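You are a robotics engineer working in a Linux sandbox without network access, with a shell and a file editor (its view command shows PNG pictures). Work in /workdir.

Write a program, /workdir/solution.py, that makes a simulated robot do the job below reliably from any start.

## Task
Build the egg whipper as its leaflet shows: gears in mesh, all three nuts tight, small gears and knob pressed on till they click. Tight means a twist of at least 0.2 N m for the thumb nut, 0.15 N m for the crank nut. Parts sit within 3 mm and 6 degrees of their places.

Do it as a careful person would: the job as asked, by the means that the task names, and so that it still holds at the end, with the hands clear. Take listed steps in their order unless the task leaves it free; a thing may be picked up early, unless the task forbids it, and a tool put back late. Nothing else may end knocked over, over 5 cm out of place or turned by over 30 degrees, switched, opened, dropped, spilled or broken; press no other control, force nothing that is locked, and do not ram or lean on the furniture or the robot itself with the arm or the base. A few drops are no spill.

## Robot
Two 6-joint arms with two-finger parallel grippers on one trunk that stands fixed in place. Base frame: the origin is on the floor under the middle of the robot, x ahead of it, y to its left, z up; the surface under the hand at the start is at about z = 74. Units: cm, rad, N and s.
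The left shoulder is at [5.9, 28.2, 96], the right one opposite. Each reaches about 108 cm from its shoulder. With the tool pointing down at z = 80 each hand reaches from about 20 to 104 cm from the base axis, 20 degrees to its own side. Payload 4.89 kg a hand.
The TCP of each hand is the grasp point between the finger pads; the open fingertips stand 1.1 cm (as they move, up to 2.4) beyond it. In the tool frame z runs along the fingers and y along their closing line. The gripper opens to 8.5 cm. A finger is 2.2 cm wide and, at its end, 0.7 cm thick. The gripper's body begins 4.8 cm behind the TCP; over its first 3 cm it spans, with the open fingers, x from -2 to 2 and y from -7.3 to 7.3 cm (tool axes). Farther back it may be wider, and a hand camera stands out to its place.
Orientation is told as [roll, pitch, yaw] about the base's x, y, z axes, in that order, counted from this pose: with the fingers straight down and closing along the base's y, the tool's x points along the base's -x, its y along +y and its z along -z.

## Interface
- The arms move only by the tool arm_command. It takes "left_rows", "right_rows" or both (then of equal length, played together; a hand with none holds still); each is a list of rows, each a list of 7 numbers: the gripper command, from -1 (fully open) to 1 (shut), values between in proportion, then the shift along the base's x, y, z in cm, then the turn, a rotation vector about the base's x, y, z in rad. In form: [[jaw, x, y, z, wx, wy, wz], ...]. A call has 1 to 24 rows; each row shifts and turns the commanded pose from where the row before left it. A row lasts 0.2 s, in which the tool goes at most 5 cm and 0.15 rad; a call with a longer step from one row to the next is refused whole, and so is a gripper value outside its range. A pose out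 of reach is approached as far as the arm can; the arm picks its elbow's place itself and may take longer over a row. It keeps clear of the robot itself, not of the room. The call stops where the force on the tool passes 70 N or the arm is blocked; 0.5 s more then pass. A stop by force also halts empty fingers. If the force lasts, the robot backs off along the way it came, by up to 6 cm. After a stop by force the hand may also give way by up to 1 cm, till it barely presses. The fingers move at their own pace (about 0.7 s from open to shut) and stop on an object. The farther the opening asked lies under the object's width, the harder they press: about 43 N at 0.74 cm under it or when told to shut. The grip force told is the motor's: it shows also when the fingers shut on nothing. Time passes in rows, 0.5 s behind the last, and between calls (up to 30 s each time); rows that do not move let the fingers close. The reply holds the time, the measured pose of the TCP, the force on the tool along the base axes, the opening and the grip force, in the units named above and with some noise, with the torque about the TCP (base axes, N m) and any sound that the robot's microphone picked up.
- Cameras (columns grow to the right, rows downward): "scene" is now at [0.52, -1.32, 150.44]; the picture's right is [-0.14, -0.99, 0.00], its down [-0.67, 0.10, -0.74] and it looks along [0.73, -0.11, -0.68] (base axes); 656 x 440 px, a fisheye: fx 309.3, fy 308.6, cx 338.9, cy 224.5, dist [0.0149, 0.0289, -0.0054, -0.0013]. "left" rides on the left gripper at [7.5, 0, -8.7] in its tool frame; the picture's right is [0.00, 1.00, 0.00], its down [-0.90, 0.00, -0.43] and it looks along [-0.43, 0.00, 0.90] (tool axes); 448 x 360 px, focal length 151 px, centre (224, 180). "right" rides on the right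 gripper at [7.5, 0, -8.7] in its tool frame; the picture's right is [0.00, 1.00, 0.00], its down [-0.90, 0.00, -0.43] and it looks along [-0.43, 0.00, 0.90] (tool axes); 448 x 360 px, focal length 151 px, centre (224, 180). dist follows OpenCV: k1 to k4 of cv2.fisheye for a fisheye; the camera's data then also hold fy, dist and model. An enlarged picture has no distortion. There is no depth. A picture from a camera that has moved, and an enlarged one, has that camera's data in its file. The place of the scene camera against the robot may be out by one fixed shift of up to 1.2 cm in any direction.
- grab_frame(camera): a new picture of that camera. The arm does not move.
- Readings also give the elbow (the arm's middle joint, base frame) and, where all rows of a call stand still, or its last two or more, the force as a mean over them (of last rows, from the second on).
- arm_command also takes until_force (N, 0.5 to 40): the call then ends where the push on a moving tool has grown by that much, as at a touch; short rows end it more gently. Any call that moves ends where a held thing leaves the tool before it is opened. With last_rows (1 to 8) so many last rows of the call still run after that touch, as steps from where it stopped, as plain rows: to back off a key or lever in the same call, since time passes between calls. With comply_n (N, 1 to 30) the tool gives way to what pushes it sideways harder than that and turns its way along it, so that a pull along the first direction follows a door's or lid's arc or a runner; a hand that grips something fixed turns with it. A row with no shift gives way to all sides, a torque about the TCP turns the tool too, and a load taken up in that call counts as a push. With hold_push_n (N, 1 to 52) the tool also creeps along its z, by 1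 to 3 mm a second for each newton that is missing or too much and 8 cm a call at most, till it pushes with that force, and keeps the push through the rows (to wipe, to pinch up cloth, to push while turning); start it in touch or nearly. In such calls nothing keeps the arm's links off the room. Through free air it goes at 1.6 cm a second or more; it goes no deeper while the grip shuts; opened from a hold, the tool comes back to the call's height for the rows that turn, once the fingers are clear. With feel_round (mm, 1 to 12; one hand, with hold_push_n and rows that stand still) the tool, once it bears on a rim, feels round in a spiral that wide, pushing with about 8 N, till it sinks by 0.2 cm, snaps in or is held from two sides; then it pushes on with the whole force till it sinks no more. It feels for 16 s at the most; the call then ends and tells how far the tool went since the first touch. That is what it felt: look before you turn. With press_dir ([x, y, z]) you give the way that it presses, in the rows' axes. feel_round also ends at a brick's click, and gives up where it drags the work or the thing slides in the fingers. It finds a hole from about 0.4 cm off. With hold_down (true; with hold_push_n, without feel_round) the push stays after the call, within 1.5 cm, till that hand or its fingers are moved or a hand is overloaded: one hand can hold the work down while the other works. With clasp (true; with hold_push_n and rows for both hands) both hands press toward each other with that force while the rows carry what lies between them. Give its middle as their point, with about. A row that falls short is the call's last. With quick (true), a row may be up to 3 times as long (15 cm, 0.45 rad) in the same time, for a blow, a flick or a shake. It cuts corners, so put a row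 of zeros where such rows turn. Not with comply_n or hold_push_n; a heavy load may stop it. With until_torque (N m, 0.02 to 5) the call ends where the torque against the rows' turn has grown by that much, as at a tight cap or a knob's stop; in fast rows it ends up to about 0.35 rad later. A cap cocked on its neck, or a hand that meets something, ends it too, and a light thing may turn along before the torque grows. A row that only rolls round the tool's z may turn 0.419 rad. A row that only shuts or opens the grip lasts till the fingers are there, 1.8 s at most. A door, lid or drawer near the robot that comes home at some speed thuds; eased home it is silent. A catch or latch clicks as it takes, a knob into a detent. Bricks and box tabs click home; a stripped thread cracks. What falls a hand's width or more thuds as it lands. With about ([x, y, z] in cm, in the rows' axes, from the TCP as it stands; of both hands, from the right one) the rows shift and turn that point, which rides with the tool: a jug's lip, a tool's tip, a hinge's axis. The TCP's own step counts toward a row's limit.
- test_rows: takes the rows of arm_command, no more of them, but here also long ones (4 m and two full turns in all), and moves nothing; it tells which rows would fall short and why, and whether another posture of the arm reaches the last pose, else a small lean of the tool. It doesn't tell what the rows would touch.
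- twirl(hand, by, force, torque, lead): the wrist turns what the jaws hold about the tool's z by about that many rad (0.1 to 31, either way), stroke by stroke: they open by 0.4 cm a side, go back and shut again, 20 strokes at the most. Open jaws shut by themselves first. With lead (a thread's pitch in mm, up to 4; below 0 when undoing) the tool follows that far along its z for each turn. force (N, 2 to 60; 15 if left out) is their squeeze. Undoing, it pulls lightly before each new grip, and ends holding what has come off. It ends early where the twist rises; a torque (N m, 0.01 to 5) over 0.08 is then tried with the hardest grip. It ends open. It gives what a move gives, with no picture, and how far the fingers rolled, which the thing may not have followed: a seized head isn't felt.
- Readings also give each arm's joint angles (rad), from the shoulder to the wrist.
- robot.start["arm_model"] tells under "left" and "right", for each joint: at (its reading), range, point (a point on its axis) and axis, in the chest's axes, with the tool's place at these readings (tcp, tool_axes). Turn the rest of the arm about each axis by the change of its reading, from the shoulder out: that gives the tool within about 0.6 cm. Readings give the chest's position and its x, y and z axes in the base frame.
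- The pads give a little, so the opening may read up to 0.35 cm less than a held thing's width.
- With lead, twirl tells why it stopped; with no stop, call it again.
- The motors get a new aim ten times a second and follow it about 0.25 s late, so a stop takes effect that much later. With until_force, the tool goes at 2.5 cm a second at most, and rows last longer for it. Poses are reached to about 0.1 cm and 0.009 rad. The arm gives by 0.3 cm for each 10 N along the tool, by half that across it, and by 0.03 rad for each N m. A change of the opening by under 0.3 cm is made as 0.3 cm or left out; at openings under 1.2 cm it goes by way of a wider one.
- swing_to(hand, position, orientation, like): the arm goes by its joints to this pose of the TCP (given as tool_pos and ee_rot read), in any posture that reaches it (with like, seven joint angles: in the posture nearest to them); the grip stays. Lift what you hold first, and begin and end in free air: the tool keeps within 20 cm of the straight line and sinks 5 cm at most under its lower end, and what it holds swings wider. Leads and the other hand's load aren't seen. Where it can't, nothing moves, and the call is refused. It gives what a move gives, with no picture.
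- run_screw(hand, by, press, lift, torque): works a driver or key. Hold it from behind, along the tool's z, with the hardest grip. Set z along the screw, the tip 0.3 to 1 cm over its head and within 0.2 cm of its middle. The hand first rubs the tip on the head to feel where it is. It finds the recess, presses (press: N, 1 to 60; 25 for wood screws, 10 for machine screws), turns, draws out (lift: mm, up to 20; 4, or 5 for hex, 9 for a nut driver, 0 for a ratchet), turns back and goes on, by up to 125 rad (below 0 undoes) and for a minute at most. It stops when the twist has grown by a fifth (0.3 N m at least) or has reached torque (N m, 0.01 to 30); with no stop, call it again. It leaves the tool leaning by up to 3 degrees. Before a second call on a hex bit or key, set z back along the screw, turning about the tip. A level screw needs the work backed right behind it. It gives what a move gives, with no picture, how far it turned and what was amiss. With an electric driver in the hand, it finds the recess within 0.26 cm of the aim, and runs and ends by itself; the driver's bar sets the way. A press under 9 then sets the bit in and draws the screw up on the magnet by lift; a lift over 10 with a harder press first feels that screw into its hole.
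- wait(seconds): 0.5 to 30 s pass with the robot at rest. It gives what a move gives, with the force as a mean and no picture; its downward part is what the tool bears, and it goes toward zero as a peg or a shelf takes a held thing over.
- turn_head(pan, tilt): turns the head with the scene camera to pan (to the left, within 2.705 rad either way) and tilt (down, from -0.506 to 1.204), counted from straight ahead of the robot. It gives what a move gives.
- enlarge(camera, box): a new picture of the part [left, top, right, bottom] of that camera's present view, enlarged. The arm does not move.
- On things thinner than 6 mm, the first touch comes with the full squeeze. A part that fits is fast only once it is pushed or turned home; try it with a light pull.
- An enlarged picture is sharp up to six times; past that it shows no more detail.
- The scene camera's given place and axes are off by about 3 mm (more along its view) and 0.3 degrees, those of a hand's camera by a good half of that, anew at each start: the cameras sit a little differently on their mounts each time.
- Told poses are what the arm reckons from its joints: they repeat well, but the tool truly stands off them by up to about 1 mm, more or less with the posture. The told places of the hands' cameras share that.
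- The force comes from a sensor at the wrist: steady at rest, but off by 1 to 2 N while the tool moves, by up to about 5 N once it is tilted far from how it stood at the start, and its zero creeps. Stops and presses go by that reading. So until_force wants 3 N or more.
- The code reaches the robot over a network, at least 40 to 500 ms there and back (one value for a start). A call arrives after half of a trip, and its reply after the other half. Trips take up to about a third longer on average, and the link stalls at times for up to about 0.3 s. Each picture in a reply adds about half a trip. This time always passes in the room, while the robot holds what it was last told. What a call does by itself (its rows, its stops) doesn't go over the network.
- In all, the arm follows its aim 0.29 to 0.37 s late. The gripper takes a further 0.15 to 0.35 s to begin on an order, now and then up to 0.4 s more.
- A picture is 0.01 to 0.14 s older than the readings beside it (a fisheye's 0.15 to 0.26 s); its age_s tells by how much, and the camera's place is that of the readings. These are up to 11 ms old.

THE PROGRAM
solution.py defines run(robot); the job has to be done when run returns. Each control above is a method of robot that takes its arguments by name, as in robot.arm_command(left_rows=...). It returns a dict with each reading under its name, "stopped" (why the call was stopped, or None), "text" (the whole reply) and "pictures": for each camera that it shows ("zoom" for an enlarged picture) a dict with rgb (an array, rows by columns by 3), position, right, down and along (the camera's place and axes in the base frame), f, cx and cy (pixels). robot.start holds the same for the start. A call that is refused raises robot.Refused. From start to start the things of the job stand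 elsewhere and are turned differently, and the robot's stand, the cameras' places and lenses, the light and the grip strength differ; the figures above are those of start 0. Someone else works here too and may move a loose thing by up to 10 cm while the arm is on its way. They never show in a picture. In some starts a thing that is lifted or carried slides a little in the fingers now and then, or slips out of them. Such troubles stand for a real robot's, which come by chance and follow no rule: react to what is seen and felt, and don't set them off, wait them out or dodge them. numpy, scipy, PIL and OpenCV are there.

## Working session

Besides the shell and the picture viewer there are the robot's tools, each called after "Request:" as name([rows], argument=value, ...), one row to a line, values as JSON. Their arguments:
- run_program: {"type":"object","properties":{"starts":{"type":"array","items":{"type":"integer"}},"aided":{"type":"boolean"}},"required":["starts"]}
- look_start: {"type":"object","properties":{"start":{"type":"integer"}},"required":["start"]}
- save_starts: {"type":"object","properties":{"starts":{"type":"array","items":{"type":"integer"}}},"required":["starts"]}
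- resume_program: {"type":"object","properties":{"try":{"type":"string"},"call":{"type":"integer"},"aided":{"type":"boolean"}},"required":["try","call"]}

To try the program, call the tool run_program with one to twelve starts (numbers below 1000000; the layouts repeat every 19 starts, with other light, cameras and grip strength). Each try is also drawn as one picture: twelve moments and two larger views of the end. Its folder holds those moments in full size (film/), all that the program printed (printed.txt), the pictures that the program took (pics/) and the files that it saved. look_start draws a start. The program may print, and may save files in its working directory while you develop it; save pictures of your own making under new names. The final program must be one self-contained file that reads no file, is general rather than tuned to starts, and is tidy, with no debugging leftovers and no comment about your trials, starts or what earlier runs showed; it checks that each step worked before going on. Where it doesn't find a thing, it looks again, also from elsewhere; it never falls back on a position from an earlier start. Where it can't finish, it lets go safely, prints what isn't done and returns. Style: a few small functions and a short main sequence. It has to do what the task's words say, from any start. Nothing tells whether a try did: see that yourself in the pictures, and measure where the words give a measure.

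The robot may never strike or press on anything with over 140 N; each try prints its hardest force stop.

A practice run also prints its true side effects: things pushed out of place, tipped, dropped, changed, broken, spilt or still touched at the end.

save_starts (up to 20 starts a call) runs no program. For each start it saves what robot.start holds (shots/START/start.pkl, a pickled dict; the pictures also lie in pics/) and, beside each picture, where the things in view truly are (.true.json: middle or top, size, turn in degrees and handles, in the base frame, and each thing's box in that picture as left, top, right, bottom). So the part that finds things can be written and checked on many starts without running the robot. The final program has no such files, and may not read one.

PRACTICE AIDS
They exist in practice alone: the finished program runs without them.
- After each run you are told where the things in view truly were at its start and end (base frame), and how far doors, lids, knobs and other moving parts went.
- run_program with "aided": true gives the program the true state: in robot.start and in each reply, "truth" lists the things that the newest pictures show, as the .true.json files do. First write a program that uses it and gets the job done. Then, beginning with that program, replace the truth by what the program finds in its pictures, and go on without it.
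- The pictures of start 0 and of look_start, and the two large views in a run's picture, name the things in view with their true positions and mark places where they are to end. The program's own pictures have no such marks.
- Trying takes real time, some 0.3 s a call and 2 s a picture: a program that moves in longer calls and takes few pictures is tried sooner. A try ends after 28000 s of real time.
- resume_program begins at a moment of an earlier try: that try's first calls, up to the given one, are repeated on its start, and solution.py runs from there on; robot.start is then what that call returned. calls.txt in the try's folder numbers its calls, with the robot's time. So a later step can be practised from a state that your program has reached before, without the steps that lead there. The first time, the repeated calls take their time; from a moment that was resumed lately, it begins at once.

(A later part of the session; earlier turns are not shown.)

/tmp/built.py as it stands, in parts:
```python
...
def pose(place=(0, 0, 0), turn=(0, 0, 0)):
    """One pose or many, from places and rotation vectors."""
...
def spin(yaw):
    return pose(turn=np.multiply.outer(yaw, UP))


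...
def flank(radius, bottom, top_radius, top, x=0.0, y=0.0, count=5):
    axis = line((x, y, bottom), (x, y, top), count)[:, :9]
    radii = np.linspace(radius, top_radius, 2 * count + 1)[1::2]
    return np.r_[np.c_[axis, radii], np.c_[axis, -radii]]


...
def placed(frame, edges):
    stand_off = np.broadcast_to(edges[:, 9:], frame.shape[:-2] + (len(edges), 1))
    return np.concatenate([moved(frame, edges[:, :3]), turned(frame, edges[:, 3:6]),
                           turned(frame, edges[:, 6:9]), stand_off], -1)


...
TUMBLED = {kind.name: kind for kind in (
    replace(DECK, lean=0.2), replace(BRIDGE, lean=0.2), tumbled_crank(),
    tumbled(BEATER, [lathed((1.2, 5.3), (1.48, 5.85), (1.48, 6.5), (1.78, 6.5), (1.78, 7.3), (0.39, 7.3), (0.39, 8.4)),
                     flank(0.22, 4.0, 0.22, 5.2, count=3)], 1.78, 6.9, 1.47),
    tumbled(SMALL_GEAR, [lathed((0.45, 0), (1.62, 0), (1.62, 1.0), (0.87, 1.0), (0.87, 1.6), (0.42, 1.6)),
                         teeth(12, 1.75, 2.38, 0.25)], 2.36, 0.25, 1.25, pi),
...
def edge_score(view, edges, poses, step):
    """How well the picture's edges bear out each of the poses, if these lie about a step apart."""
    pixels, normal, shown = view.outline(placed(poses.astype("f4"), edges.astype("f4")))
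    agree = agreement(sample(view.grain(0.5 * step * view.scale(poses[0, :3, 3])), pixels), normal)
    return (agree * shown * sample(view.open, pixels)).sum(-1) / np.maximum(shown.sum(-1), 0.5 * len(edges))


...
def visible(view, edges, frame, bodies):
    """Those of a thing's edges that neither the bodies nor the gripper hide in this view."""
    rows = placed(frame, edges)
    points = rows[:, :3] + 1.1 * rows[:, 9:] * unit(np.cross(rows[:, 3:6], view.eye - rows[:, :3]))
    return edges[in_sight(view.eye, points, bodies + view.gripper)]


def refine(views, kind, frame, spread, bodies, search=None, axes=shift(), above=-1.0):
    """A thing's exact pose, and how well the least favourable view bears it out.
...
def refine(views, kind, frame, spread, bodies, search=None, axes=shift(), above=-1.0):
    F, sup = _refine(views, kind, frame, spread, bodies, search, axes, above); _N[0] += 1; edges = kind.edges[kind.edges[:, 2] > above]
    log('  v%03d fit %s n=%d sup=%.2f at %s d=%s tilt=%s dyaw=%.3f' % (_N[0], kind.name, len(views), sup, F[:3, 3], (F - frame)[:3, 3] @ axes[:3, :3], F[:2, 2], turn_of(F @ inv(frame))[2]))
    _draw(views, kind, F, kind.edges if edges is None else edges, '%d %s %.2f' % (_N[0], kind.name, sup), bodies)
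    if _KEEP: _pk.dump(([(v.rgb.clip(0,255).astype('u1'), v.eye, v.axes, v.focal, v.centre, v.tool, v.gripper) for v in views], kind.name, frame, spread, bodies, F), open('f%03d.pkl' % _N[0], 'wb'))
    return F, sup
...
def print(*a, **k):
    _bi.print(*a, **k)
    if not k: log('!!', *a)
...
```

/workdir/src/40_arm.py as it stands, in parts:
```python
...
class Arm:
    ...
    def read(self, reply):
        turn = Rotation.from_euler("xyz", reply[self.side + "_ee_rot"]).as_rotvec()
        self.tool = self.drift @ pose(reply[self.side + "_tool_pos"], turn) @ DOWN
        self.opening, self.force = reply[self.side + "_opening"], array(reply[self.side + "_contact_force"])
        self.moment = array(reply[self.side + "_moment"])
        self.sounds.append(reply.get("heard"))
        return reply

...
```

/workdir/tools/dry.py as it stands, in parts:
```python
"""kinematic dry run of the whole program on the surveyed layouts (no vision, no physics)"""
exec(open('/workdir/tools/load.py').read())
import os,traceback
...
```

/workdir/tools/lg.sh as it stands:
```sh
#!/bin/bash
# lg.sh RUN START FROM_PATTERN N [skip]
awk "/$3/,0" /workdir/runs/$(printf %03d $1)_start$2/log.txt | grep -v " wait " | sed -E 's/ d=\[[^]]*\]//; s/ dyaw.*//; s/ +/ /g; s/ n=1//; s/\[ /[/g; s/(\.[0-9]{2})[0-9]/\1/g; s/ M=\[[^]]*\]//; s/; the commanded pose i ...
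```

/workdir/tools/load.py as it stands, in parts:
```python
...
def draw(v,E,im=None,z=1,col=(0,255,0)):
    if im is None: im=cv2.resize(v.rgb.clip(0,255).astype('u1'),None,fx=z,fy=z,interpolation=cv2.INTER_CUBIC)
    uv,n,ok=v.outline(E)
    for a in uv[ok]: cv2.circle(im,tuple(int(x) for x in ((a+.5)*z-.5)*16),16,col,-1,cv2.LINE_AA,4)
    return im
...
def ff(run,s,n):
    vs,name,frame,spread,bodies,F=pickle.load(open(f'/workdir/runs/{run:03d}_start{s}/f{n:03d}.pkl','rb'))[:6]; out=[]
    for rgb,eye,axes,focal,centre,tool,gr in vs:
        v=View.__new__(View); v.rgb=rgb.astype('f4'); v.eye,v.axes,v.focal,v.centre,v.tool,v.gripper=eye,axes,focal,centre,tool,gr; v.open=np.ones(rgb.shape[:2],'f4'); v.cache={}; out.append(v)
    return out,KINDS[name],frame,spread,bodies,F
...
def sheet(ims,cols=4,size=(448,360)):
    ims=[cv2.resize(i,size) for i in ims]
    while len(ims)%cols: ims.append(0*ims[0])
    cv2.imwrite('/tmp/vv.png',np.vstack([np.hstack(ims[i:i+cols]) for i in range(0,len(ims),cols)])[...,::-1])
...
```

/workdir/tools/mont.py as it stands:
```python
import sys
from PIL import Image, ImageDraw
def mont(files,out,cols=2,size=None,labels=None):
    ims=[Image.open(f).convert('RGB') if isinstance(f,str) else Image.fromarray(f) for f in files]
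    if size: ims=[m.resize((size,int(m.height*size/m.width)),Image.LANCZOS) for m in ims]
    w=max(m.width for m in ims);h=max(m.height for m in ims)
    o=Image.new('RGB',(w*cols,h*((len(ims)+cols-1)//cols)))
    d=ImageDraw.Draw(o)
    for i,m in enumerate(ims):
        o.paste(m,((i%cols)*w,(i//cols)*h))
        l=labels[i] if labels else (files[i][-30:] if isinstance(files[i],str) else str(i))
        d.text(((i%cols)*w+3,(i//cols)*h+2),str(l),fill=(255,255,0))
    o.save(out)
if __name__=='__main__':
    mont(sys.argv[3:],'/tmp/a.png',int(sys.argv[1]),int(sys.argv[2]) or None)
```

```bash
cd /workdir && for s in 55 56 57 58 59 60 61 62; do echo "== $s"; awk '/DROP 0 /,/DROP 1 /' runs/026_start$s/log.txt | grep -E "DROP|INSPECT|RECOVERED|FAILED|Trouble|NOFETCH|INHAND" | sed -E 's/ +/ /g' | cut -c1-170 | head -16; done; cat tools/dev.py
```

```text
== 55
DROP 0 beater at [ 89.212 -32.85 89.528] call 89
 INSPECT beater True [ 91.363 -32.635 75.631] tilt 95 TRUE [([86.2, -27.8, 75.6], 85)]
!! Trouble: the beater has moved.
 INSPECT beater False [ 91.363 -32.635 75.631] tilt 95 TRUE [([86.2, -27.8, 75.6], 85)]
 INSPECT beater False [ 31.303 -35.213 75.117] tilt 84 TRUE [([86.2, -27.8, 75.6], 85)]
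 INSPECT beater False [ 98.253 -14.66 75.117] tilt 84 TRUE [([86.2, -27.8, 75.6], 85)]
 INSPECT beater False [101.692 -15.186 75.117] tilt 84 TRUE [([86.2, -27.8, 75.6], 85)]
 INSPECT beater True [83.283 -0.744 74.472] tilt 84 TRUE [([75.3, 8.4, 78.2], 0)]
!! Trouble: the beater cannot be gripped where it lies.
 INSPECT beater False [83.283 -0.744 74.472] tilt 84 TRUE [([75.3, 8.4, 78.2], 0)]
 INSPECT beater False [ 31.218 -35.115 75.117] tilt 84 TRUE [([86.2, -27.8, 75.6], 85)]
 INSPECT beater False [ 99.313 -14.819 75.117] tilt 84 TRUE [([86.2, -27.8, 75.6], 85)]
 INSPECT beater False [82.461 -0.926 75.117] tilt 84 TRUE [([75.3, 8.4, 78.2], 0)]
 INSPECT beater False [ 78.037 -14.025 75.117] tilt 84 TRUE [([86.2, -27.8, 75.6], 85)]
 INSPECT beater False [93.441 26.914 75.117] tilt 84 TRUE [([75.3, 8.4, 78.2], 0)]
 INSPECT beater True [ 91.136 -32.759 75.123] tilt 84 TRUE [([86.2, -27.8, 75.6], 85)]
== 56
DROP 0 beater at [ 71.624 -23.265 91.608] call 91
 INSPECT beater True [ 71.223 -26.935 74.629] tilt 0 TRUE [([71.3, -27.0, 79.0], 0)]
RECOVERED 0 beater in 14 s
 INHAND [([71.3, -27.0, 82.0], 0)]
 INSPECT small gear True [ 33.411 -21.349 74.05 ] tilt 0 TRUE [([33.4, -21.4, 74.8], 0)]
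DROP 1 small gear at [ 36.719 -18.501 87.105] call 145
== 57
DROP 0 beater at [ 69.306 -39.94 88.81 ] call 90
 INSPECT beater True [ 71.769 -48.341 75.061] tilt 84 TRUE [([73.4, -42.1, 75.5], 85)]
!! Trouble: the fingers met something beside the beater.
 INSPECT beater True [ 70.079 -36.171 74.254] tilt 88 TRUE [([73.5, -42.1, 75.5], 85)]
!! Trouble: the fingers met something beside the beater.
 INSPECT beater True [ 70.228 -36.172 74.788] tilt 87 TRUE [([73.5, -42.1, 75.5], 85)]
!! Trouble: the fingers met something beside the beater.
 INSPECT beater True [ 70.705 -49.01 75.367] tilt 109 TRUE [([73.6, -42.2, 75.5], 85)]
!! Trouble: the beater cannot be gripped where it lies.
 INSPECT beater True [ 70.368 -48.91 75.389] tilt 108 TRUE [([73.6, -42.2, 75.5], 85)]
!! Trouble: the beater cannot be gripped where it lies.
 INSPECT beater True [ 70.407 -36.14 75.123] tilt 84 TRUE [([73.6, -42.2, 75.5], 85)]
!! Trouble: the fingers met something beside the beater.
FAILED 0 beater in 146 s
 INSPECT small gear True [ 38.16 -26.897 74.025] tilt 0 TRUE [([38.3, -26.9, 74.8], 0)]
DROP 1 small gear at [ 37.684 -24.528 87.986] call 253
== 58
DROP 0 beater at [ 54.093 -22.961 90.353] call 89
 INSPECT beater True [ 57.966 -14.164 75.725] tilt 98 TRUE [([62.9, -18.9, 75.5], 85)]
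!! Trouble: the fingers met something beside the beater.
 INSPECT beater True [ 58.344 -14.19 75.007] tilt 88 TRUE [([63.1, -18.8, 75.5], 85)]
!! Trouble: the beater is not in the fingers.
 INSPECT beater True [ 51.063 -14.025 75.218] tilt 91 TRUE [([58.0, -13.4, 75.6], 85)]
!! Trouble: the fingers met something beside the beater.
 INSPECT beater False [ 51.057 -14.07 75.221] tilt 91 TRUE [([58.0, -13.2, 75.6], 85)]
 INSPECT beater False [100.242 -20.743 75.117] tilt 84 TRUE [([85.0, -24.7, 78.2], 0)]
 INSPECT beater False [103.306 22.5 75.117] tilt 84 TRUE [([85.0, -24.7, 78.2], 0)]
 INSPECT beater False [ 83.062 -22.01 75.117] tilt 84 TRUE [([85.0, -24.7, 78.2], 0)]
 INSPECT beater False [83.065 -1.96 75.117] tilt 84 TRUE [([85.0, -24.7, 78.2], 0)]
 INSPECT beater False [71.85 53.952 74. ] tilt 0 TRUE [([58.0, -13.2, 75.6], 85)]
 INSPECT beater False [74.982 54.001 74. ] tilt 0 TRUE [([58.0, -13.2, 75.6], 85)]
 INSPECT beater False [ 69.862 -49.157 75.117] tilt 84 TRUE [([85.0, -24.7, 78.2], 0)]
 INSPECT beater True [ 62.598 -18.849 75.439] tilt 87 TRUE [([58.0, -13.2, 75.6], 85)]
== 59
DROP 0 beater at [ 66.162 -24.823 92.049] call 93
 INSPECT beater True [ 62.03 -19.57 75.433] tilt 99 TRUE [([68.9, -18.9, 75.5], 85)]
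!! Trouble: the beater cannot be gripped where it lies.
 INSPECT beater True [ 74.548 -23.068 75.226] tilt 99 TRUE [([68.9, -18.9, 75.5], 85)]
!! Trouble: the beater cannot be gripped where it lies.
 INSPECT beater True [ 74.9 -23.401 75.139] tilt 98 TRUE [([68.9, -18.9, 75.5], 85)]
!! Trouble: the beater cannot be gripped where it lies.
 INSPECT beater False [ 74.9 -23.401 75.139] tilt 98 TRUE [([68.9, -18.9, 75.5], 85)]
 INSPECT beater False [ 23.505 -49.092 75.117] tilt 84 TRUE [([68.9, -18.9, 75.5], 85)]
 INSPECT beater False [31.577 36.332 75.117] tilt 84 TRUE [([68.9, -18.9, 75.5], 85)]
 INSPECT beater False [104.725 -16.221 75.117] tilt 84 TRUE [([88.6, -5.5, 78.2], 0)]
 INSPECT beater True [88.571 -5.591 73.982] tilt 0 TRUE [([88.6, -5.5, 78.2], 0)]
RECOVERED 0 beater in 171 s
 INHAND [([88.6, -5.5, 81.2], 0)]
 INSPECT small gear True [ 54.567 -37.435 74.036] tilt 0 TRUE [([54.6, -37.4, 74.8], 0)]
DROP 1 small gear at [ 55.041 -34.933 85.277] call 293
== 60
DROP 0 beater at [ 79.31 -37.367 91.399] call 87
 INSPECT beater True [ 74.192 -42.861 74.926] tilt 89 TRUE [([80.9, -43.5, 75.8], 81)]
!! Trouble: the beater cannot be gripped where it lies.
 INSPECT beater True [ 80.553 -39.374 75.189] tilt 84 TRUE [([80.9, -43.5, 75.8], 81)]
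!! Trouble: the fingers met something beside the beater.
 INSPECT beater False [ 80.501 -39.374 75.186] tilt 84 TRUE [([81.6, -43.2, 75.8], 81)]
 INSPECT beater True [ 87.297 -39.571 75.526] tilt 99 TRUE [([81.6, -43.2, 75.8], 81)]
!! Trouble: the beater cannot be gripped where it lies.
 INSPECT beater True [ 74.785 -42.922 75.118] tilt 84 TRUE [([81.6, -43.2, 75.8], 81)]
!! Trouble: the beater cannot be gripped where it lies.
 INSPECT beater True [ 80.496 -39.213 75.223] tilt 81 TRUE [([81.6, -43.2, 75.8], 81)]
!! Trouble: the beater is not in the fingers.
 INSPECT beater True [ 80.495 -39.265 74.932] tilt 80 TRUE [([81.7, -43.1, 75.8], 81)]
 INSPECT beater True [ 69.369 -14.484 75.129] tilt 84 TRUE [([66.4, -20.1, 75.5], 85)]
!! Trouble: the beater has moved.
FAILED 0 beater in 232 s
== 61
DROP 0 beater at [ 82.47 -22.594 90.823] call 84
 INSPECT beater True [ 75.267 -24.298 75.085] tilt 84 TRUE [([79.8, -19.8, 75.5], 85)]
!! Trouble: the fingers met something beside the beater.
 INSPECT beater True [ 75.101 -24.109 74.273] tilt 85 TRUE [([79.7, -19.6, 75.5], 85)]
!! Trouble: the fingers met something beside the beater.
 INSPECT beater True [ 78.787 -15.063 75.148] tilt 84 TRUE [([79.7, -19.6, 75.5], 85)]
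!! Trouble: the beater cannot be gripped where it lies.
 INSPECT beater False [ 78.787 -15.063 75.148] tilt 84 TRUE [([79.7, -19.6, 75.5], 85)]
 INSPECT beater True [ 86.626 -18.879 74.193] tilt 93 TRUE [([79.7, -19.6, 75.5], 85)]
!! Trouble: the beater cannot be gripped where it lies.
 INSPECT beater False [ 86.626 -18.879 74.193] tilt 93 TRUE [([79.7, -19.6, 75.5], 85)]
 INSPECT beater True [ 79.065 -11.084 74.075] tilt 83 TRUE [([79.7, -19.6, 75.5], 85)]
!! Trouble: the beater cannot be gripped where it lies.
 INSPECT beater True [ 78.169 -13.008 74.744] tilt 78 TRUE [([79.7, -19.6, 75.5], 85)]
!! Trouble: the beater has moved.
FAILED 0 beater in 219 s
== 62
DROP 0 beater at [ 67.552 -22.515 93.192] call 89
 INSPECT beater False [ 67.199 -22.701 74. ] tilt 0 TRUE [([61.7, -40.5, 75.5], 85)]
 INSPECT beater False [69.889 69.136 75.117] tilt 84 TRUE [([61.7, -40.5, 75.5], 85)]
 INSPECT beater True [ 84.549 -27.789 74.923] tilt 91 TRUE [([73.9, -51.7, 78.2], 0)]
!! Trouble: the beater cannot be gripped where it lies.
 INSPECT beater False [ 84.549 -27.789 74.923] tilt 91 TRUE [([73.9, -51.7, 78.2], 0)]
 INSPECT beater False [69.889 69.136 75.117] tilt 84 TRUE [([61.7, -40.5, 75.5], 85)]
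 INSPECT beater False [ 31.886 -36.906 75.117] tilt 84 TRUE [([61.7, -40.5, 75.5], 85)]
 INSPECT beater False [ 98.441 -30.69 75.117] tilt 84 TRUE [([73.9, -51.7, 78.2], 0)]
 INSPECT beater False [22.281 46.202 75.117] tilt 84 TRUE [([61.7, -40.5, 75.5], 85)]
 INSPECT beater False [82.635 -4.097 75.117] tilt 84 TRUE [([61.7, -40.5, 75.5], 85)]
 INSPECT beater False [ 82.46 -31.177 75.117] tilt 84 TRUE [([73.9, -51.7, 78.2], 0)]
 INSPECT beater False [ 82.441 -25.346 75.117] tilt 84 TRUE [([73.9, -51.7, 78.2], 0)]
 INSPECT beater False [ 73.973 -57.311 74.8 ] tilt 0 TRUE [([73.9, -51.7, 78.2], 0)]
 INSPECT beater True [ 59.81 -44.27 75.103] tilt 84 TRUE [([61.7, -40.5, 75.5], 85)]
 INSPECT beater True [ 50.573 -36.458 73.941] tilt 0 TRUE [([50.6, -36.6, 78.2], 0)]
# ======== development harness (not part of the final program)
import pickle as _pk, time as _tm, os as _os, sys as _sys
np.set_printoptions(precision=3, suppress=True, linewidth=170)
class _Robot:
    def __init__(s, r): s._r, s.n, s.start, s.Refused = r, 0, r.start, r.Refused
    def __getattr__(s, name):
        f = getattr(s._r, name)
        def call(**k):
            out = f(**k); s.n += 1; s.t = out.get('time') or getattr(s, 't', 0); s.truth = out.get('truth') or getattr(s, 'truth', [])
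            print('#%d' % (s.n + _BASECALL[0]), name, out['text'], file=_FULL, flush=True)
            side = 'left' if 'left_rows' in k or k.get('hand') == 'left' else 'right'
            opts = {a: b for a, b in k.items() if not a.endswith('_rows')}
            first = out['text'].split('\n')
            sound = [(a, b if len(str(b)) < 300 else '') for a, b in out.items() if not a.startswith(('left', 'right', 'chest', 'head', 'time', 'text', 'stopped', 'pictures', 'truth'))]
            if name in ('arm_command', 'twirl', 'wait') and ((opts and opts != {'until_force': 5.0}) or out['stopped'] or sound or name != 'arm_command'):
                log('  #%d r%.0f %s %s z=%.2f F=%s M=%s open=%.2f %s %s' % (s.n + _BASECALL[0], _tm.time() - _T0, name[:5], opts, out[side + '_tool_pos'][2], np.round(out[side + '_contact_force'], 1), np.round(out[side + '_moment'], 2), out[side + '_opening'], (out['stopped'] or '').replace('the force on the tool changed by as much as was asked; the commanded pose now lies on the row', 'FORCE').split("'s line")[0][:260], sound or ''))
            s.last = out
            return out
        return call
_LOG = open('log.txt', 'w'); _FULL = open('full.txt', 'w')
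def log(*a): print(*a, file=_LOG, flush=True)
_N = [0]
def _draw(views, kind, frame, edges, tag, bodies=[]):
    for v in views[-1:]:
        im = v.rgb.clip(0, 255).astype('u1').copy(); uv, n, ok = v.outline(placed(frame, visible(v, edges, frame, bodies + [(kind.blocks, frame)])))
        for a in uv[ok]: cv2.circle(im, tuple(int(x) for x in a * 16), 14, (0, 255, 0), -1, cv2.LINE_AA, 4)
        cv2.putText(im, tag, (3, 14), 0, .5, (255, 0, 255), 1); cv2.imwrite('v%03d.jpg' % _N[0], im[..., ::-1])
_refine = refine
def refine(views, kind, frame, spread, bodies, search=None, axes=shift(), above=-1.0):
    F, sup = _refine(views, kind, frame, spread, bodies, search, axes, above); _N[0] += 1; edges = kind.edges[kind.edges[:, 2] > above]
    log('  v%03d fit %s n=%d sup=%.2f at %s d=%s tilt=%s dyaw=%.3f' % (_N[0], kind.name, len(views), sup, F[:3, 3], (F - frame)[:3, 3] @ axes[:3, :3], F[:2, 2], turn_of(F @ inv(frame))[2]))
    _draw(views, kind, F, kind.edges if edges is None else edges, '%d %s %.2f' % (_N[0], kind.name, sup), bodies)
    if _KEEP: _pk.dump(([(v.rgb.clip(0,255).astype('u1'), v.eye, v.axes, v.focal, v.centre, v.tool, v.gripper) for v in views], kind.name, frame, spread, bodies, F), open('f%03d.pkl' % _N[0], 'wb'))
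    return F, sup
_KEEP = True
_KINDS = {k.name: k for k in SEARCH_ORDER}
def save_state(b, name):
    st = dict(things=[(t.kind.name, t.pose, t.mounted) for t in b.things], area=b.area, head=b.head_mount, call=b.robot.n + _BASECALL[0],
              arms=[(a.mount, a.jaw, (a.aim, a.drift), b.things.index(a.load) if a.load else None, a.hold) for a in b.arms])
    _pk.dump(st, open('state_%s.pkl' % name, 'wb')); log('== %s done: call %d t=%s real=%.0f' % (name, st['call'], b.robot.t, _tm.time() - _T0))
_BASECALL = [0]; _T0 = _tm.time()
def load_state(b, path):
    st = _pk.load(open(path, 'rb')); b.things = [Thing(_KINDS[n], p, m) for n, p, m in st['things']]; b.area = st['area']; b.head_mount = st['head']; _BASECALL[0] = st['call']
    for a, (m, j, aim, l, h) in zip(b.arms, st['arms']): a.mount, a.jaw, (a.aim, a.drift), a.load, a.hold = m, j, aim, None if l is None else b.things[l], h

_TRUE = {'base': 'whipper base', 'bowl': 'whipper bowl', 'deck': 'gear deck', 'bridge': 'bridge plate', 'sleeve': 'spacer sleeve', 'crank': 'crank arm', 'strainer': 'yolk strainer', 'knob': 'crank knob'}
def _base(b): return [t for t in b.things if t.kind is BASE][0]
def tru(b, word):
    for t in b.robot.truth:
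        w = moved(inv(_base(b).pose), array([t['centre']]))[0]
        if t['name'] == _TRUE.get(word, word) and norm(w[:2]) < 13: log('   TRUE', t['name'], 'W', w, 'yaw', t['yaw'], 'tilt', t.get('tilt'), t.get('foot_top_z'))
def snap(b, name, point=None, half=40):
    """scene camera close-up"""
    p = b.robot.grab_frame(camera='scene')['pictures']['scene'] if not hasattr(b, '_cam') else b._cam; b._cam = p
    q = array([p['right'], p['down'], p['along']]) @ ((_base(b).pose[:3, 3] + 10 * UP if point is None else point) - p['position'])
    r = np.hypot(*q[:2]); u = array([p['cx'], p['cy']]) + p['f'] * np.arctan2(r, q[2]) * q[:2] / r
    z = b.robot.enlarge(camera='scene', box=[int(x) for x in (*(u - half), *(u + half))])['pictures']['zoom']
    cv2.imwrite(name + '.jpg', z['rgb'][..., ::-1])
import traceback as _tb, builtins as _bi
cv2.setNumThreads(1)
def print(*a, **k):
    _bi.print(*a, **k)
    if not k: log('!!', *a)
_ALL_STEPS = list(STEPS); _RESUME = None; _STOP = 99
_mount, _take_stock, _run, _pick, _lower_into, _line_up, _set_down, _overview = mount, take_stock, run, pick, lower_into, line_up, set_down, overview
def mount(b, step):
    i = [s is step for s in _ALL_STEPS].index(True)
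    if i >= _STOP: raise SystemExit
    log('-- step', i, step.kind.name, 'call', b.robot.n + _BASECALL[0])
    _mount(b, step); tru(b, step.kind.name)
    if step.kind is THUMB_NUT: tru(b, 'base'); tru(b, 'bridge')
    save_state(b, 's%02d' % i)
def take_stock(b):
    if _RESUME: load_state(b, _RESUME); return
    _take_stock(b); log('stock', ' '.join('%s(%.0f,%.0f)' % (t.kind.name, *t.pose[:2, 3]) for t in b.things), 'head', b.head_mount[:2, 3]); save_state(b, 'cal')
def pick(b, arm, thing, tool, v):
    log('  pick', arm.side, thing.kind.name, thing.pose[:3, 3], 'tilt %.0f' % np.degrees(np.arccos(-tool[2, 2]))); _pick(b, arm, thing, tool, v); log('  held open=%.2f' % arm.opening)
def lower_into(arm, seat, step):
    log('  lined', (arm.load.pose - seat)[:2, 3], turn_of(arm.load.pose @ inv(seat)) * 1000); ok = _lower_into(arm, seat, step)
    log('  left', (arm.tool @ arm.hold - seat)[:3, 3], ok); return ok
def set_down(b, arm, places):
    t = arm.load; _set_down(b, arm, places); log('  set down at', t.pose[:3, 3], 'axis', t.pose[:3, 2])
def overview(b):
    v = _overview(b); _N[0] += 1; cv2.imwrite('v%03d.jpg' % _N[0], v.rgb.clip(0, 255).astype('u1')[..., ::-1]); log('  v%03d overview' % _N[0]); return v
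def run(robot):
    try: _run(_Robot(robot))
    except SystemExit: pass
    except Exception: log(_tb.format_exc()); _bi.print(_tb.format_exc()[-400:])
    log('END cpu %.0f real %.0f' % (_tm.process_time(), _tm.time() - _T0))
def resume(run, state):
    """state: 'cal' or 'sNN'"""
    global _RESUME, STEPS
    _RESUME = '/workdir/runs/%s/state_%s.pkl' % (run, state); STEPS = _ALL_STEPS[0 if state == 'cal' else int(state[1:]) + 1:]
```

```bash
cd /workdir && cat tools/vv.py tools/load.py; tools/lg.sh 26 57 "DROP 0" 30; tools/lg.sh 26 61 "DROP 0" 24
```

```text
"""vv.py RUN start/n start/n ... -> /tmp/vv.png montage of overlay pics"""
import sys,cv2,glob,numpy as np
def path(a):
    s,n=a.split('/'); return f'/workdir/runs/{int(sys.argv[1]):03d}_start{s}/'+(f'v{int(n):03d}.jpg' if n.isdigit() else n+'.jpg')
ims=[cv2.imread(path(a)) for a in sys.argv[2:]]
W,H=(336,270) if len(ims)>6 else (448,360)
def fit(im):
    s=min(W/im.shape[1],H/im.shape[0]); im=cv2.resize(im,None,fx=s,fy=s,interpolation=cv2.INTER_AREA); o=np.zeros((H,W,3),'u1'); o[:im.shape[0],:im.shape[1]]=im[:H,:W]; return o
ims=[fit(i) for i in ims]; c=min(4 if len(ims)>6 else 3,len(ims))
while len(ims)%c: ims.append(ims[0]*0)
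cv2.imwrite('/tmp/vv.png',np.vstack([np.hstack(ims[i:i+c]) for i in range(0,len(ims),c)]))
"""exec the src files into a namespace for offline tests"""
import glob,sys,pickle,json,time
sys.path.insert(0,'/workdir/tools')
from mont import mont
for _f in sorted(glob.glob('/workdir/src/[0-9]*.py')):
    exec(compile(open(_f).read(),_f,'exec'),globals())
np.set_printoptions(precision=3,suppress=True,linewidth=160)
def saved(s): return pickle.load(open(glob.glob(f'/workdir/runs/00[67]_start{19+s}/sv.pkl')[0],'rb'))
NAMES={'whipper base':'base','whipper bowl':'bowl','gear deck':'deck','bridge plate':'bridge','spacer sleeve':'sleeve','crank arm':'crank','yolk strainer':'strainer','crank knob':'knob'}
def truth(s):
    T={}
    for f in glob.glob(f'/workdir/shots/{s}/pics/*.true.json'):
        for t in json.load(open(f))['things']: T[t['name'],tuple(t['centre'])]=dict(t,name=NAMES.get(t['name'],t['name']))
    return list(T.values())
def draw(v,E,im=None,z=1,col=(0,255,0)):
    if im is None: im=cv2.resize(v.rgb.clip(0,255).astype('u1'),None,fx=z,fy=z,interpolation=cv2.INTER_CUBIC)
    uv,n,ok=v.outline(E)
    for a in uv[ok]: cv2.circle(im,tuple(int(x) for x in ((a+.5)*z-.5)*16),16,col,-1,cv2.LINE_AA,4)
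    return im
KINDS={k.name:k for k in SEARCH_ORDER}
def fitfile(run,n):
    vs,name,frame,spread,bodies,F=pickle.load(open(glob.glob(f'/workdir/runs/{run:03d}_*')[0]+f'/f{n:03d}.pkl','rb')); out=[]
    for rgb,eye,axes,focal,centre,tool,gr in vs:
        v=View.__new__(View); v.rgb=rgb.astype('f4'); v.eye,v.axes,v.focal,v.centre,v.tool,v.gripper=eye,axes,focal,centre,tool,gr; v.open=np.ones(rgb.shape[:2],'f4'); v.cache={}; out.append(v)
    return out,KINDS[name],frame,spread,bodies,F
def radial(v,F,z,r0,r1,a0=0,a1=2*pi,x=0,y=0,n=360,m=120):
    a=np.linspace(a0,a1,n); r=np.linspace(r0,r1,m)
    P=np.stack([x+r[:,None]*np.cos(a),y+r[:,None]*np.sin(a),z+0*r[:,None]*a],-1)
    return sample(v.rgb,v.project(moved(F,P.reshape(-1,3))).reshape(m,n,2)).clip(0,255).astype('u1')
def refit(run,n,spread=None,search=None,z=1,axes=shift()):
    vs,k,fr,sp,b,F=fitfile(run,n); G,sup=refine(vs,k,fr,sp if spread is None else spread,b,search,axes)
    print(run,n,k.name,'sup %.2f'%sup,G[:3,3],'vs old',(G-F)[:3,3],G[:2,2])
    return draw(vs[-1],placed(G,visible(vs[-1],k.edges,G,b+[(k.blocks,G)])),z=z)
def ff(run,s,n):
    vs,name,frame,spread,bodies,F=pickle.load(open(f'/workdir/runs/{run:03d}_start{s}/f{n:03d}.pkl','rb'))[:6]; out=[]
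    for rgb,eye,axes,focal,centre,tool,gr in vs:
        v=View.__new__(View); v.rgb=rgb.astype('f4'); v.eye,v.axes,v.focal,v.centre,v.tool,v.gripper=eye,axes,focal,centre,tool,gr; v.open=np.ones(rgb.shape[:2],'f4'); v.cache={}; out.append(v)
    return out,KINDS[name],frame,spread,bodies,F
def viewfile(f):
    v=View.__new__(View); rgb,v.eye,v.axes,v.focal,v.centre,v.tool,v.gripper=pickle.load(open(f,'rb')); v.rgb=rgb.astype('f4'); v.open=np.ones(rgb.shape[:2],'f4'); v.cache={}; return v
def sheet(ims,cols=4,size=(448,360)):
    ims=[cv2.resize(i,size) for i in ims]
    while len(ims)%cols: ims.append(0*ims[0])
    cv2.imwrite('/tmp/vv.png',np.vstack([np.hstack(ims[i:i+cols]) for i in range(0,len(ims),cols)])[...,::-1])
def picview(path):
    j=json.load(open(path.replace('.png','.json'))); j['rgb']=cv2.imread(path)[...,::-1]
    return j
class R:
    start={s+k:v for s,p in(('left',[38,53,112]),('right',[38,-53,112])) for k,v in (('_tool_pos',p),('_ee_rot',[0,0,0]),('_opening',8.5),('_contact_force',[0,0,0]),('_moment',[0,0,0]))}
def bench_of(run,s,state='cal'):
    st=pickle.load(open(f'/workdir/runs/{run:03d}_start{s}/state_{state}.pkl','rb')); b=Bench(R); b.area=st['area']
    b.things=[Thing(KINDS[n],p,m) for n,p,m in st['things']]; return b
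def told(p,r): return pose(p,Rotation.from_euler('xyz',r).as_rotvec())@DOWN
DROP 0 beater at [69.30 -39.94 88.81 ] call 90
 v028 beater 0.65 at [70.15 -48.56 75.13] tilt=[0.09 0.99]
 v029 beater 0.59 at [70.41 -35.06 75.12 ] tilt=[0.07 -0.99]
 v030 beater 0.66 at [70.35 -35.07 75.11] tilt=[0.07 -0.99]
 v031 beater 0.65 at [71.61 -48.46 75.08] tilt=[-0.09 0.99 ]
 v032 beater 0.63 at [70.51 -36.17 75.11] tilt=[0.08 -0.99]
 v033 beater 0.65 at [71.90 -48.41 75.11] tilt=[-0.10 0.99 ]
 v034 beater n=2 0.55 at [69.48 -48.39 75.04] tilt=[0.13 0.98]
 v035 beater 0.70 at [69.50 -48.40 75.04] tilt=[0.14 0.98]
 v036 beater 0.53 at [69.48 -48.38 75.04] tilt=[0.13 0.98]
 v037 beater n=2 0.54 at [71.76 -48.34 75.06] tilt=[-0.16 0.98 ]
 v038 beater 0.66 at [71.76 -48.34 75.05] tilt=[-0.17 0.98]
 v039 beater 0.58 at [71.78 -48.33 75.06] tilt=[-0.16 0.98]
 v040 beater n=2 0.55 at [71.62 -48.32 75.05] tilt=[-0.17 0.98 ]
 v041 beater 0.66 at [71.66 -48.34 75.04] tilt=[-0.16 0.98]
 v042 beater 0.56 at [71.62 -48.31 75.04] tilt=[-0.17 0.97]
 v043 beater n=2 0.49 at [70.48 -36.04 75.06 ] tilt=[0.03 -0.99]
 v044 beater 0.64 at [70.49 -36.04 75.06] tilt=[0.03 -0.99]
 v045 beater 0.51 at [70.48 -36.04 75.05] tilt=[0.02 -0.99]
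 v046 beater n=2 0.50 at [70.62 -48.82 74.65] tilt=[0.08 0.99]
 v047 beater 0.62 at [70.62 -48.82 74.65] tilt=[0.08 0.99]
 v048 beater 0.57 at [70.65 -48.80 74.65] tilt=[0.09 0.99]
 v049 beater n=2 0.55 at [72.34 -48.44 75.46] tilt=[-0.13 0.98]
 v050 beater 0.59 at [72.34 -48.44 75.46] tilt=[-0.14 0.98]
 v051 beater 0.57 at [72.34 -48.44 75.46] tilt=[-0.13 0.98]
 v052 beater n=2 0.53 at [71.20 -48.79 74.69] tilt=[0.02 0.99]
 v053 beater 0.67 at [71.19 -48.72 74.69] tilt=[0.02 0.99]
 v054 beater 0.59 at [71.20 -48.79 74.69] tilt=[0.02 0.99]
 v055 beater n=2 0.54 at [70.36 -36.03 75.16] tilt=[0.06 -0.99]
 v056 beater 0.73 at [70.36 -36.03 75.16] tilt=[0.06 -0.99]
DROP 0 beater at [82.47 -22.59 90.82] call 84
 v027 beater 0.59 at [86.92 -19.63 75.11] tilt=[-0.92 -0.35]
 v028 beater 0.49 at [74.79 -24.87 75.11] tilt=[0.87 0.47 ]
 v029 beater n=2 0.46 at [86.72 -19.41 75.02] tilt=[-0.90 -0.42]
 v030 beater 0.56 at [86.77 -19.41 75.01] tilt=[-0.89 -0.42]
 v031 beater 0.49 at [86.72 -19.42 75.01] tilt=[-0.90 -0.42]
 v032 beater n=2 0.54 at [75.26 -24.29 75.08] tilt=[0.92 0.36]
 v033 beater 0.65 at [75.26 -24.27 75.09] tilt=[0.92 0.36]
 v034 beater 0.56 at [75.25 -24.31 75.07] tilt=[0.92 0.36]
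 v035 beater n=2 0.47 at [87.11 -19.51 74.58] tilt=[-0.93 -0.33]
 v036 beater 0.56 at [87.09 -19.52 74.58] tilt=[-0.93 -0.34 ]
 v037 beater 0.56 at [87.06 -19.50 74.56] tilt=[-0.94 -0.33]
 v038 beater n=2 0.54 at [74.85 -25.23 74.92] tilt=[0.89 0.45 ]
 v039 beater 0.62 at [74.86 -25.25 74.92] tilt=[0.89 0.44]
 v040 beater 0.54 at [74.91 -25.21 74.95] tilt=[0.89 0.45 ]
 INSPECT beater True [75.26 -24.29 75.08] tilt 84 TRUE [([79.8, -19.8, 75.5], 85)]
 v041 overview
 pick right beater [75.26 -24.29 75.08] tilt 0
 v042 beater n=2 0.51 at [75.29 -24.30 75.07] tilt=[0.93 0.35]
 v043 beater 0.58 at [75.28 -24.36 75.09] tilt=[0.92 0.36 ]
 #107 r210 arm_c {'until_force': 5.0} z=78.29 F=[0.5 0.2 0.5] open=5.00 stopped in row 9 (right hand): FORCE 
 #108 r211 arm_c {'until_force': 5.0} z=78.24 F=[0.5 0.6 -0.2] open=5.00 stopped in row 3 (right hand): FORCE 
!! Trouble: the fingers met something beside the beater.
 v044 beater 0.39 at [78.28 -18.24 75.11] tilt=[0.97 0.19]
```

```bash
cd /workdir && python3 tools/vv.py 26 57/28 57/39 61/27 61/33 61/34 61/43
```

```text
(no output)
```

View /tmp/vv.png

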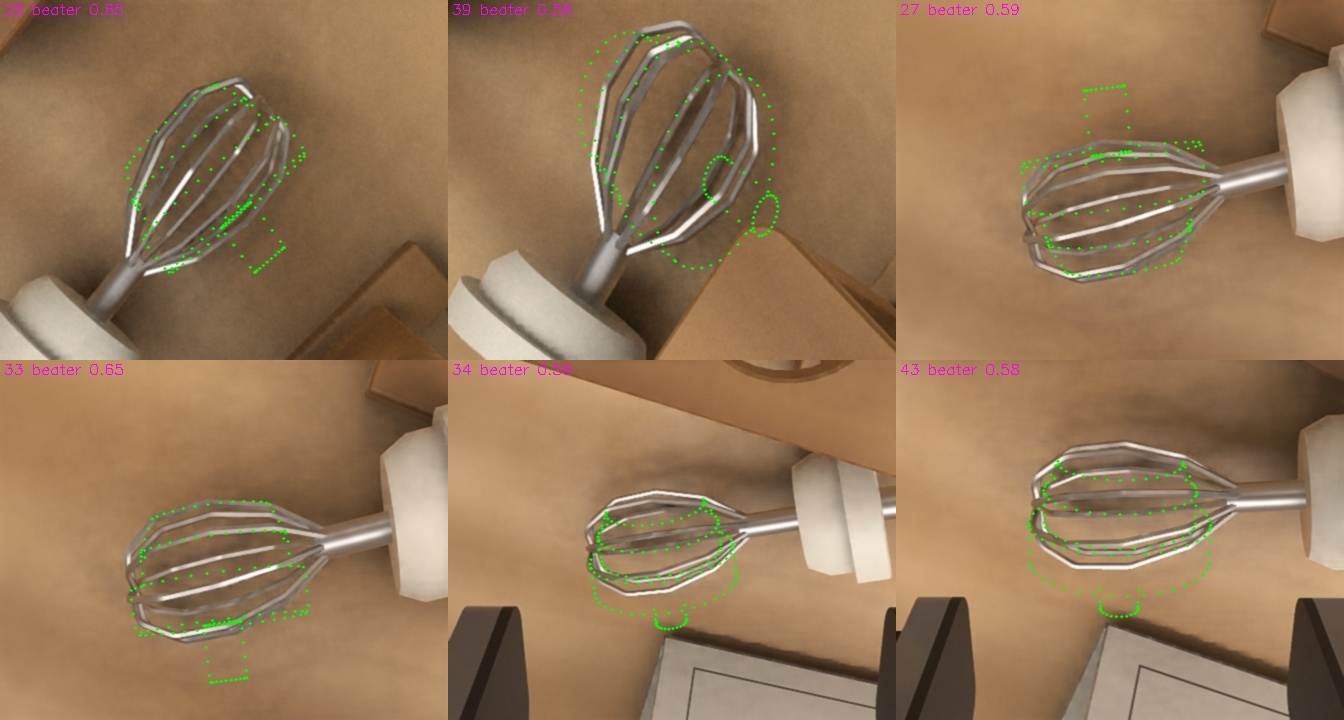

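```bash
cd /workdir && cp -r src /tmp/src_ctx9 && cat > /tmp/b1.py <<'E'
exec(open('/workdir/tools/load.py').read())
K=TUMBLED['beater']
prof=[(0.35,0.05),(0.95,0.5),(1.22,1.5),(1.1,2.6),(0.25,3.9)]
whisk=np.vstack([flank(*a,*b,count=4) for a,b in zip(prof,prof[1:])]+[flank(.22,4,.22,5.2,count=4)])
ims=[]
for s,n,c in ((61,34,(79.8,-19.8)),(61,43,(79.8,-19.8)),(57,39,(73.4,-42.1))):
    vs,k,fr,sp,b,F=ff(26,s,n); v=vs[0]
    best=None
    for yaw in np.arange(0,2*pi,.1):
        G=spin(yaw)@pose(turn=(0,np.radians(85),0)); G[:3,3]=array([*c,75.5])-4.25*G[:3,2]
        sc=edge_score(v,np.r_[K.edges,whisk],G[None],.3)[0]
        if best is None or sc>best[0]: best=sc,G
    G,sup=refine([v],K,best[1],(.3,.3,.05,.01,.01,.1),[])
    print(s,n,sup,G[:3,3],G[:3,2])
    im=draw(v,placed(G,visible(v,K.edges,G,[(K.blocks,G)])),z=2); ims.append(draw(v,placed(G,whisk),im,z=2,col=(255,0,0)))
sheet(ims,3,(600,482))
E
OMP_NUM_THREADS=1 python3 /tmp/b1.py
```

```text
61 34 0.5606060606060606 [ 82.818 -23.163  75.137] [-0.489  0.868  0.093]
61 43 0.6333333333333333 [ 81.95  -23.537  75.128] [-0.47   0.879  0.087]
57 39 0.6875 [ 68.993 -42.476  75.128] [0.993 0.074 0.088]
```

View /tmp/vv.png

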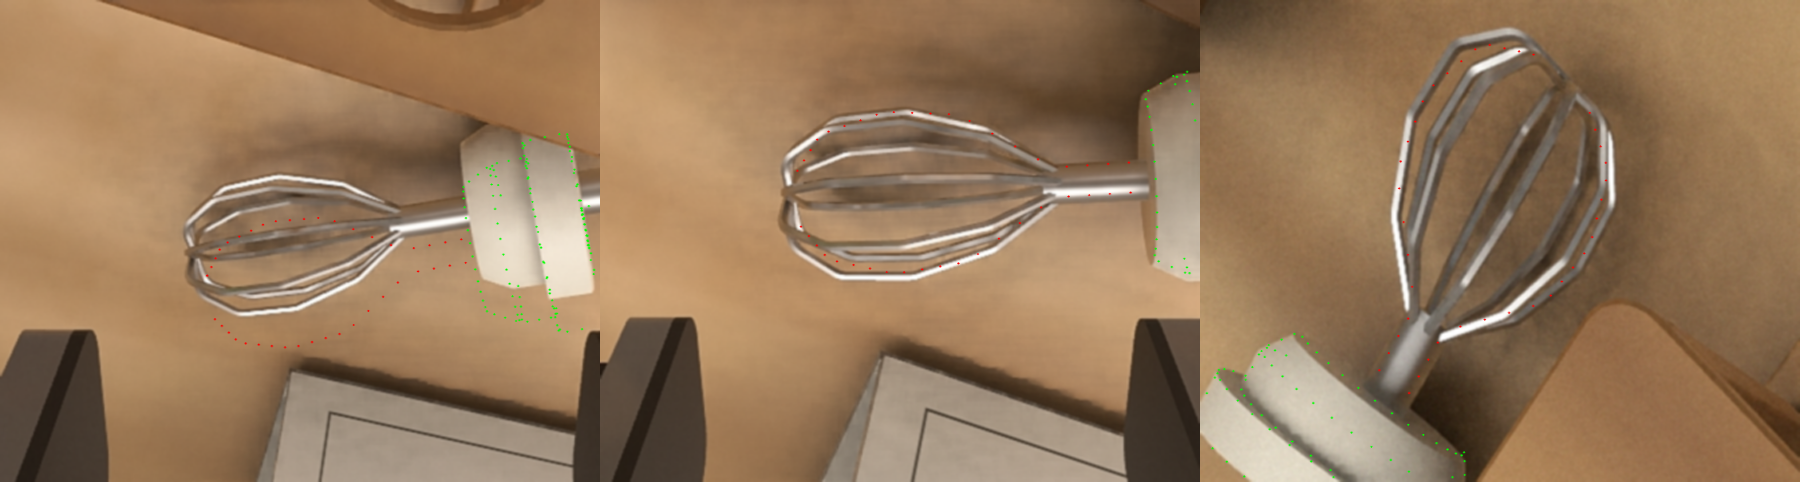

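```bash
cd /workdir && for n in 3 11 6 7 8 10; do for s in 55 56 57 58 59 60 61 62; do awk "/DROP $n /{f=1} f{print} f&&/RECOVERED|FAILED/{exit}" runs/026_start$s/log.txt | grep -E "DROP|INSPECT|RECOVERED|FAILED|Trouble|NOFETCH" > /tmp/x.txt; if grep -qE "Trouble|FAILED" /tmp/x.txt; then echo "== $s"; sed -E 's/ +/ /g; s/(\.[0-9])[0-9]+/\1/g; s/INSPECT [a-z ]+//; s/!! Trouble: the [a-z]+( gear)?//' /tmp/x.txt | cut -c1-110 | uniq | (head -5; tail -1); fi; done; done; grep -h NOFETCH runs/026*/log.txt
```

```text
== 56
DROP 3 crank at [79.6 -8.1 88.9] call 356
 True [85.3 0.2 73.9] tilt 105 TRUE [([81.1, 0.0, 75.0], 90)]
 cannot be gripped where it lies.
 True [83. -1.8 74.4] tilt 91 TRUE [([81.1, 0.0, 75.0], 90)]
 cannot be gripped where it lies.
== 57
DROP 3 crank at [69.8 -1.2 88.4] call 371
 False [69.3 1.8 74. ] tilt 0 TRUE [([73.5, 6.1, 76.3], 78)]
 False [92.6 19.1 74.9 ] tilt 90 TRUE [([73.5, 6.1, 76.3], 78)]
 True [ 88.8 -22.7 75.3] tilt 175 TRUE [([73.5, 6.1, 76.3], 78)]
 cannot be gripped where it lies.
== 60
DROP 3 crank at [83.9 29.6 87.1] call 456
 True [83.4 27.2 75.0] tilt 90 TRUE [([85.0, 25.0, 75.2], 90)]
 cannot be gripped where it lies.
 True [82.3 21.8 74.3] tilt 78 TRUE [([85.0, 25.0, 75.2], 90)]
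 cannot be gripped where it lies.
== 62
DROP 3 crank at [ 66.2 -14.8 86.2] call 587
 True [ 71.4 -16.5 74.9] tilt 179 TRUE [([69.0, -15.9, 75.2], 0)]
 cannot be gripped where it lies.
 True [ 71.4 -16.5 74.0] tilt 0 TRUE [([69.0, -15.9, 75.2], 0)]
RECOVERED 3 crank in 34 s
== 62
DROP 11 funnel at [ 76.8 -48.4 93.9] call 2671
 True [ 80.1 -56.9 74.5] tilt 69 TRUE [([77.9, -54.9, 75.7], 69)]
 cannot be gripped where it lies.
 True [ 80.1 -56.9 74.5] tilt 70 TRUE [([77.9, -54.9, 75.7], 69)]
 cannot be gripped where it lies.
== 55
DROP 6 large gear at [70.5 1.4 92.5 ] call 1001
 False [69.5 -0.3 74. ] tilt 0 TRUE [([59.3, -10.4, 76.2], 115)]
 False [62.8 30.5 77.8] tilt 112 TRUE [([59.3, -10.4, 76.2], 115)]
 False [ 95.5 -12.5 77.8] tilt 112 TRUE [([59.3, -10.4, 76.2], 115)]
 False [67.8 30.6 77.8] tilt 112 TRUE [([59.3, -10.4, 76.2], 115)]
== 57
DROP 6 large gear at [ 70.4 -13.0 89.8] call 858
 True [ 72.0 -19.1 77.8] tilt 112 TRUE [([80.4, -1.7, 76.2], 115)]
 cannot be gripped where it lies.
 False [ 72.0 -19.1 77.8] tilt 112 TRUE [([80.4, -1.7, 76.2], 115)]
 False [54.6 25.5 77.8] tilt 112 TRUE [([80.4, -1.7, 76.2], 115)]
== 58
DROP 6 large gear at [70.0 -0.1 90.7] call 1323
 False [73.5 -0.1 74. ] tilt 0 TRUE [([82.8, -9.1, 76.2], 115)]
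 False [ 68.8 -46.6 77.8] tilt 112 TRUE [([82.8, -9.1, 76.2], 115)]
 False [80.8 -5.8 77.8] tilt 112 TRUE [([82.8, -9.1, 76.2], 115)]
 False [59.8 23.8 77.8] tilt 112 TRUE [([82.8, -9.1, 76.2], 115)]
== 60
DROP 6 large gear at [73.4 2.7 90.4] call 729
 False [76.8 1.8 74. ] tilt 0 TRUE [([78.6, -8.7, 76.2], 115)]
 False [72.8 -9.7 77.8] tilt 112 TRUE [([78.6, -8.7, 76.2], 115)]
 False [ 64.2 -36.2 77.8] tilt 112 TRUE [([78.6, -8.7, 76.2], 115)]
 False [ 54.7 -42.0 77.8] tilt 112 TRUE [([78.6, -8.7, 76.2], 115)]
== 61
DROP 6 large gear at [74.3 -7.7 94.4] call 577
 False [76.5 -7.7 74. ] tilt 0 TRUE [([82.0, -17.0, 76.1], 115)]
 False [58.2 29.4 77.8] tilt 112 TRUE [([82.0, -17.0, 76.1], 115)]
 False [53.9 29.6 77.8] tilt 112 TRUE [([82.0, -17.0, 76.1], 115)]
 False [61.8 29.3 77.8] tilt 112 TRUE [([82.0, -17.0, 76.1], 115)]
== 62
DROP 6 large gear at [ 75.2 -19.5 88.8] call 769
 False [ 77.2 -19.5 74. ] tilt 0 TRUE [([84.6, -19.1, 76.2], 115)]
 False [61.1 16.5 77.8] tilt 112 TRUE [([84.6, -19.1, 76.2], 115)]
 False [64.2 16.2 77.8] tilt 112 TRUE [([84.6, -19.1, 76.2], 115)]
 False [68.0 3.6 77.8] tilt 112 TRUE [([84.6, -19.1, 76.2], 115)]
== 61
DROP 7 strainer at [ 81.6 -37.4 84.1 ] call 1626
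 True [ 75.2 -31.3 75.7] tilt 180 TRUE [([75.1, -31.3, 74.9], 180)]
 cannot be gripped where it lies.
 True [ 72.7 -17.9 76.7] tilt 90 TRUE [([75.1, -31.3, 74.9], 180)]
 is not in the fingers.
== 62
DROP 7 strainer at [ 87.0 -52.6 87.3] call 2208
 True [ 80.2 -49.7 75.8] tilt 180 TRUE [([80.3, -49.8, 74.9], 180)]
 arm stopped: stopped in row 1 (right hand): the held thing left the tool; the commanded pose is now the measu
 True [ 61.4 -42.9 75.8] tilt 180 TRUE [([61.5, -43.0, 74.9], 180)]
 True [ 51.1 -40.3 73.9] tilt 0 TRUE [([51.2, -40.3, 74.9], 0)]
== 55
DROP 8 knob at [68.3 39.4 83.2] call 1844
 True [68.5 39.8 75.1] tilt 87 TRUE []
 is not in the fingers.
 False [68.4 39.9 75.1 ] tilt 87 TRUE []
 True [62.7 46.1 75.1] tilt 87 TRUE []
== 59
DROP 8 knob at [ 41.8 -13.0 84.2] call 921
 False [ 42.1 -13.2 74. ] tilt 0 TRUE []
 False [60.9 8.0 75.1 ] tilt 87 TRUE []
 False [ 37.5 -50.2 75.1 ] tilt 87 TRUE []
 False [ 77.5 -19.3 75.1 ] tilt 87 TRUE []
== 58
DROP 10 sleeve at [36.3 5.4 88.2] call 3318
 False [35.6 5.6 74. ] tilt 0 TRUE [([38.8, 22.8, 75.3], 0)]
 False [90.7 13.2 74.8 ] tilt 90 TRUE [([56.7, 2.6, 0.9], 90)]
 True [101.4 15.1 74.5] tilt 90 TRUE [([56.7, 2.6, 0.9], 90)]
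 cannot be gripped where it lies.
== 59
DROP 10 sleeve at [81.3 33.9 89.4] call 1604
 False [81.1 34.5 74. ] tilt 0 TRUE [([63.9, 29.8, 75.3], 0)]
 False [ 99.1 -10.7 74.8 ] tilt 90 TRUE [([63.9, 29.8, 75.3], 0)]
 False [ 99.4 -16.8 74.8 ] tilt 90 TRUE [([63.9, 29.8, 75.3], 0)]
 True [95.3 12.3 74.8] tilt 109 TRUE [([63.9, 29.8, 75.3], 0)]
NOFETCH 11 funnel
```

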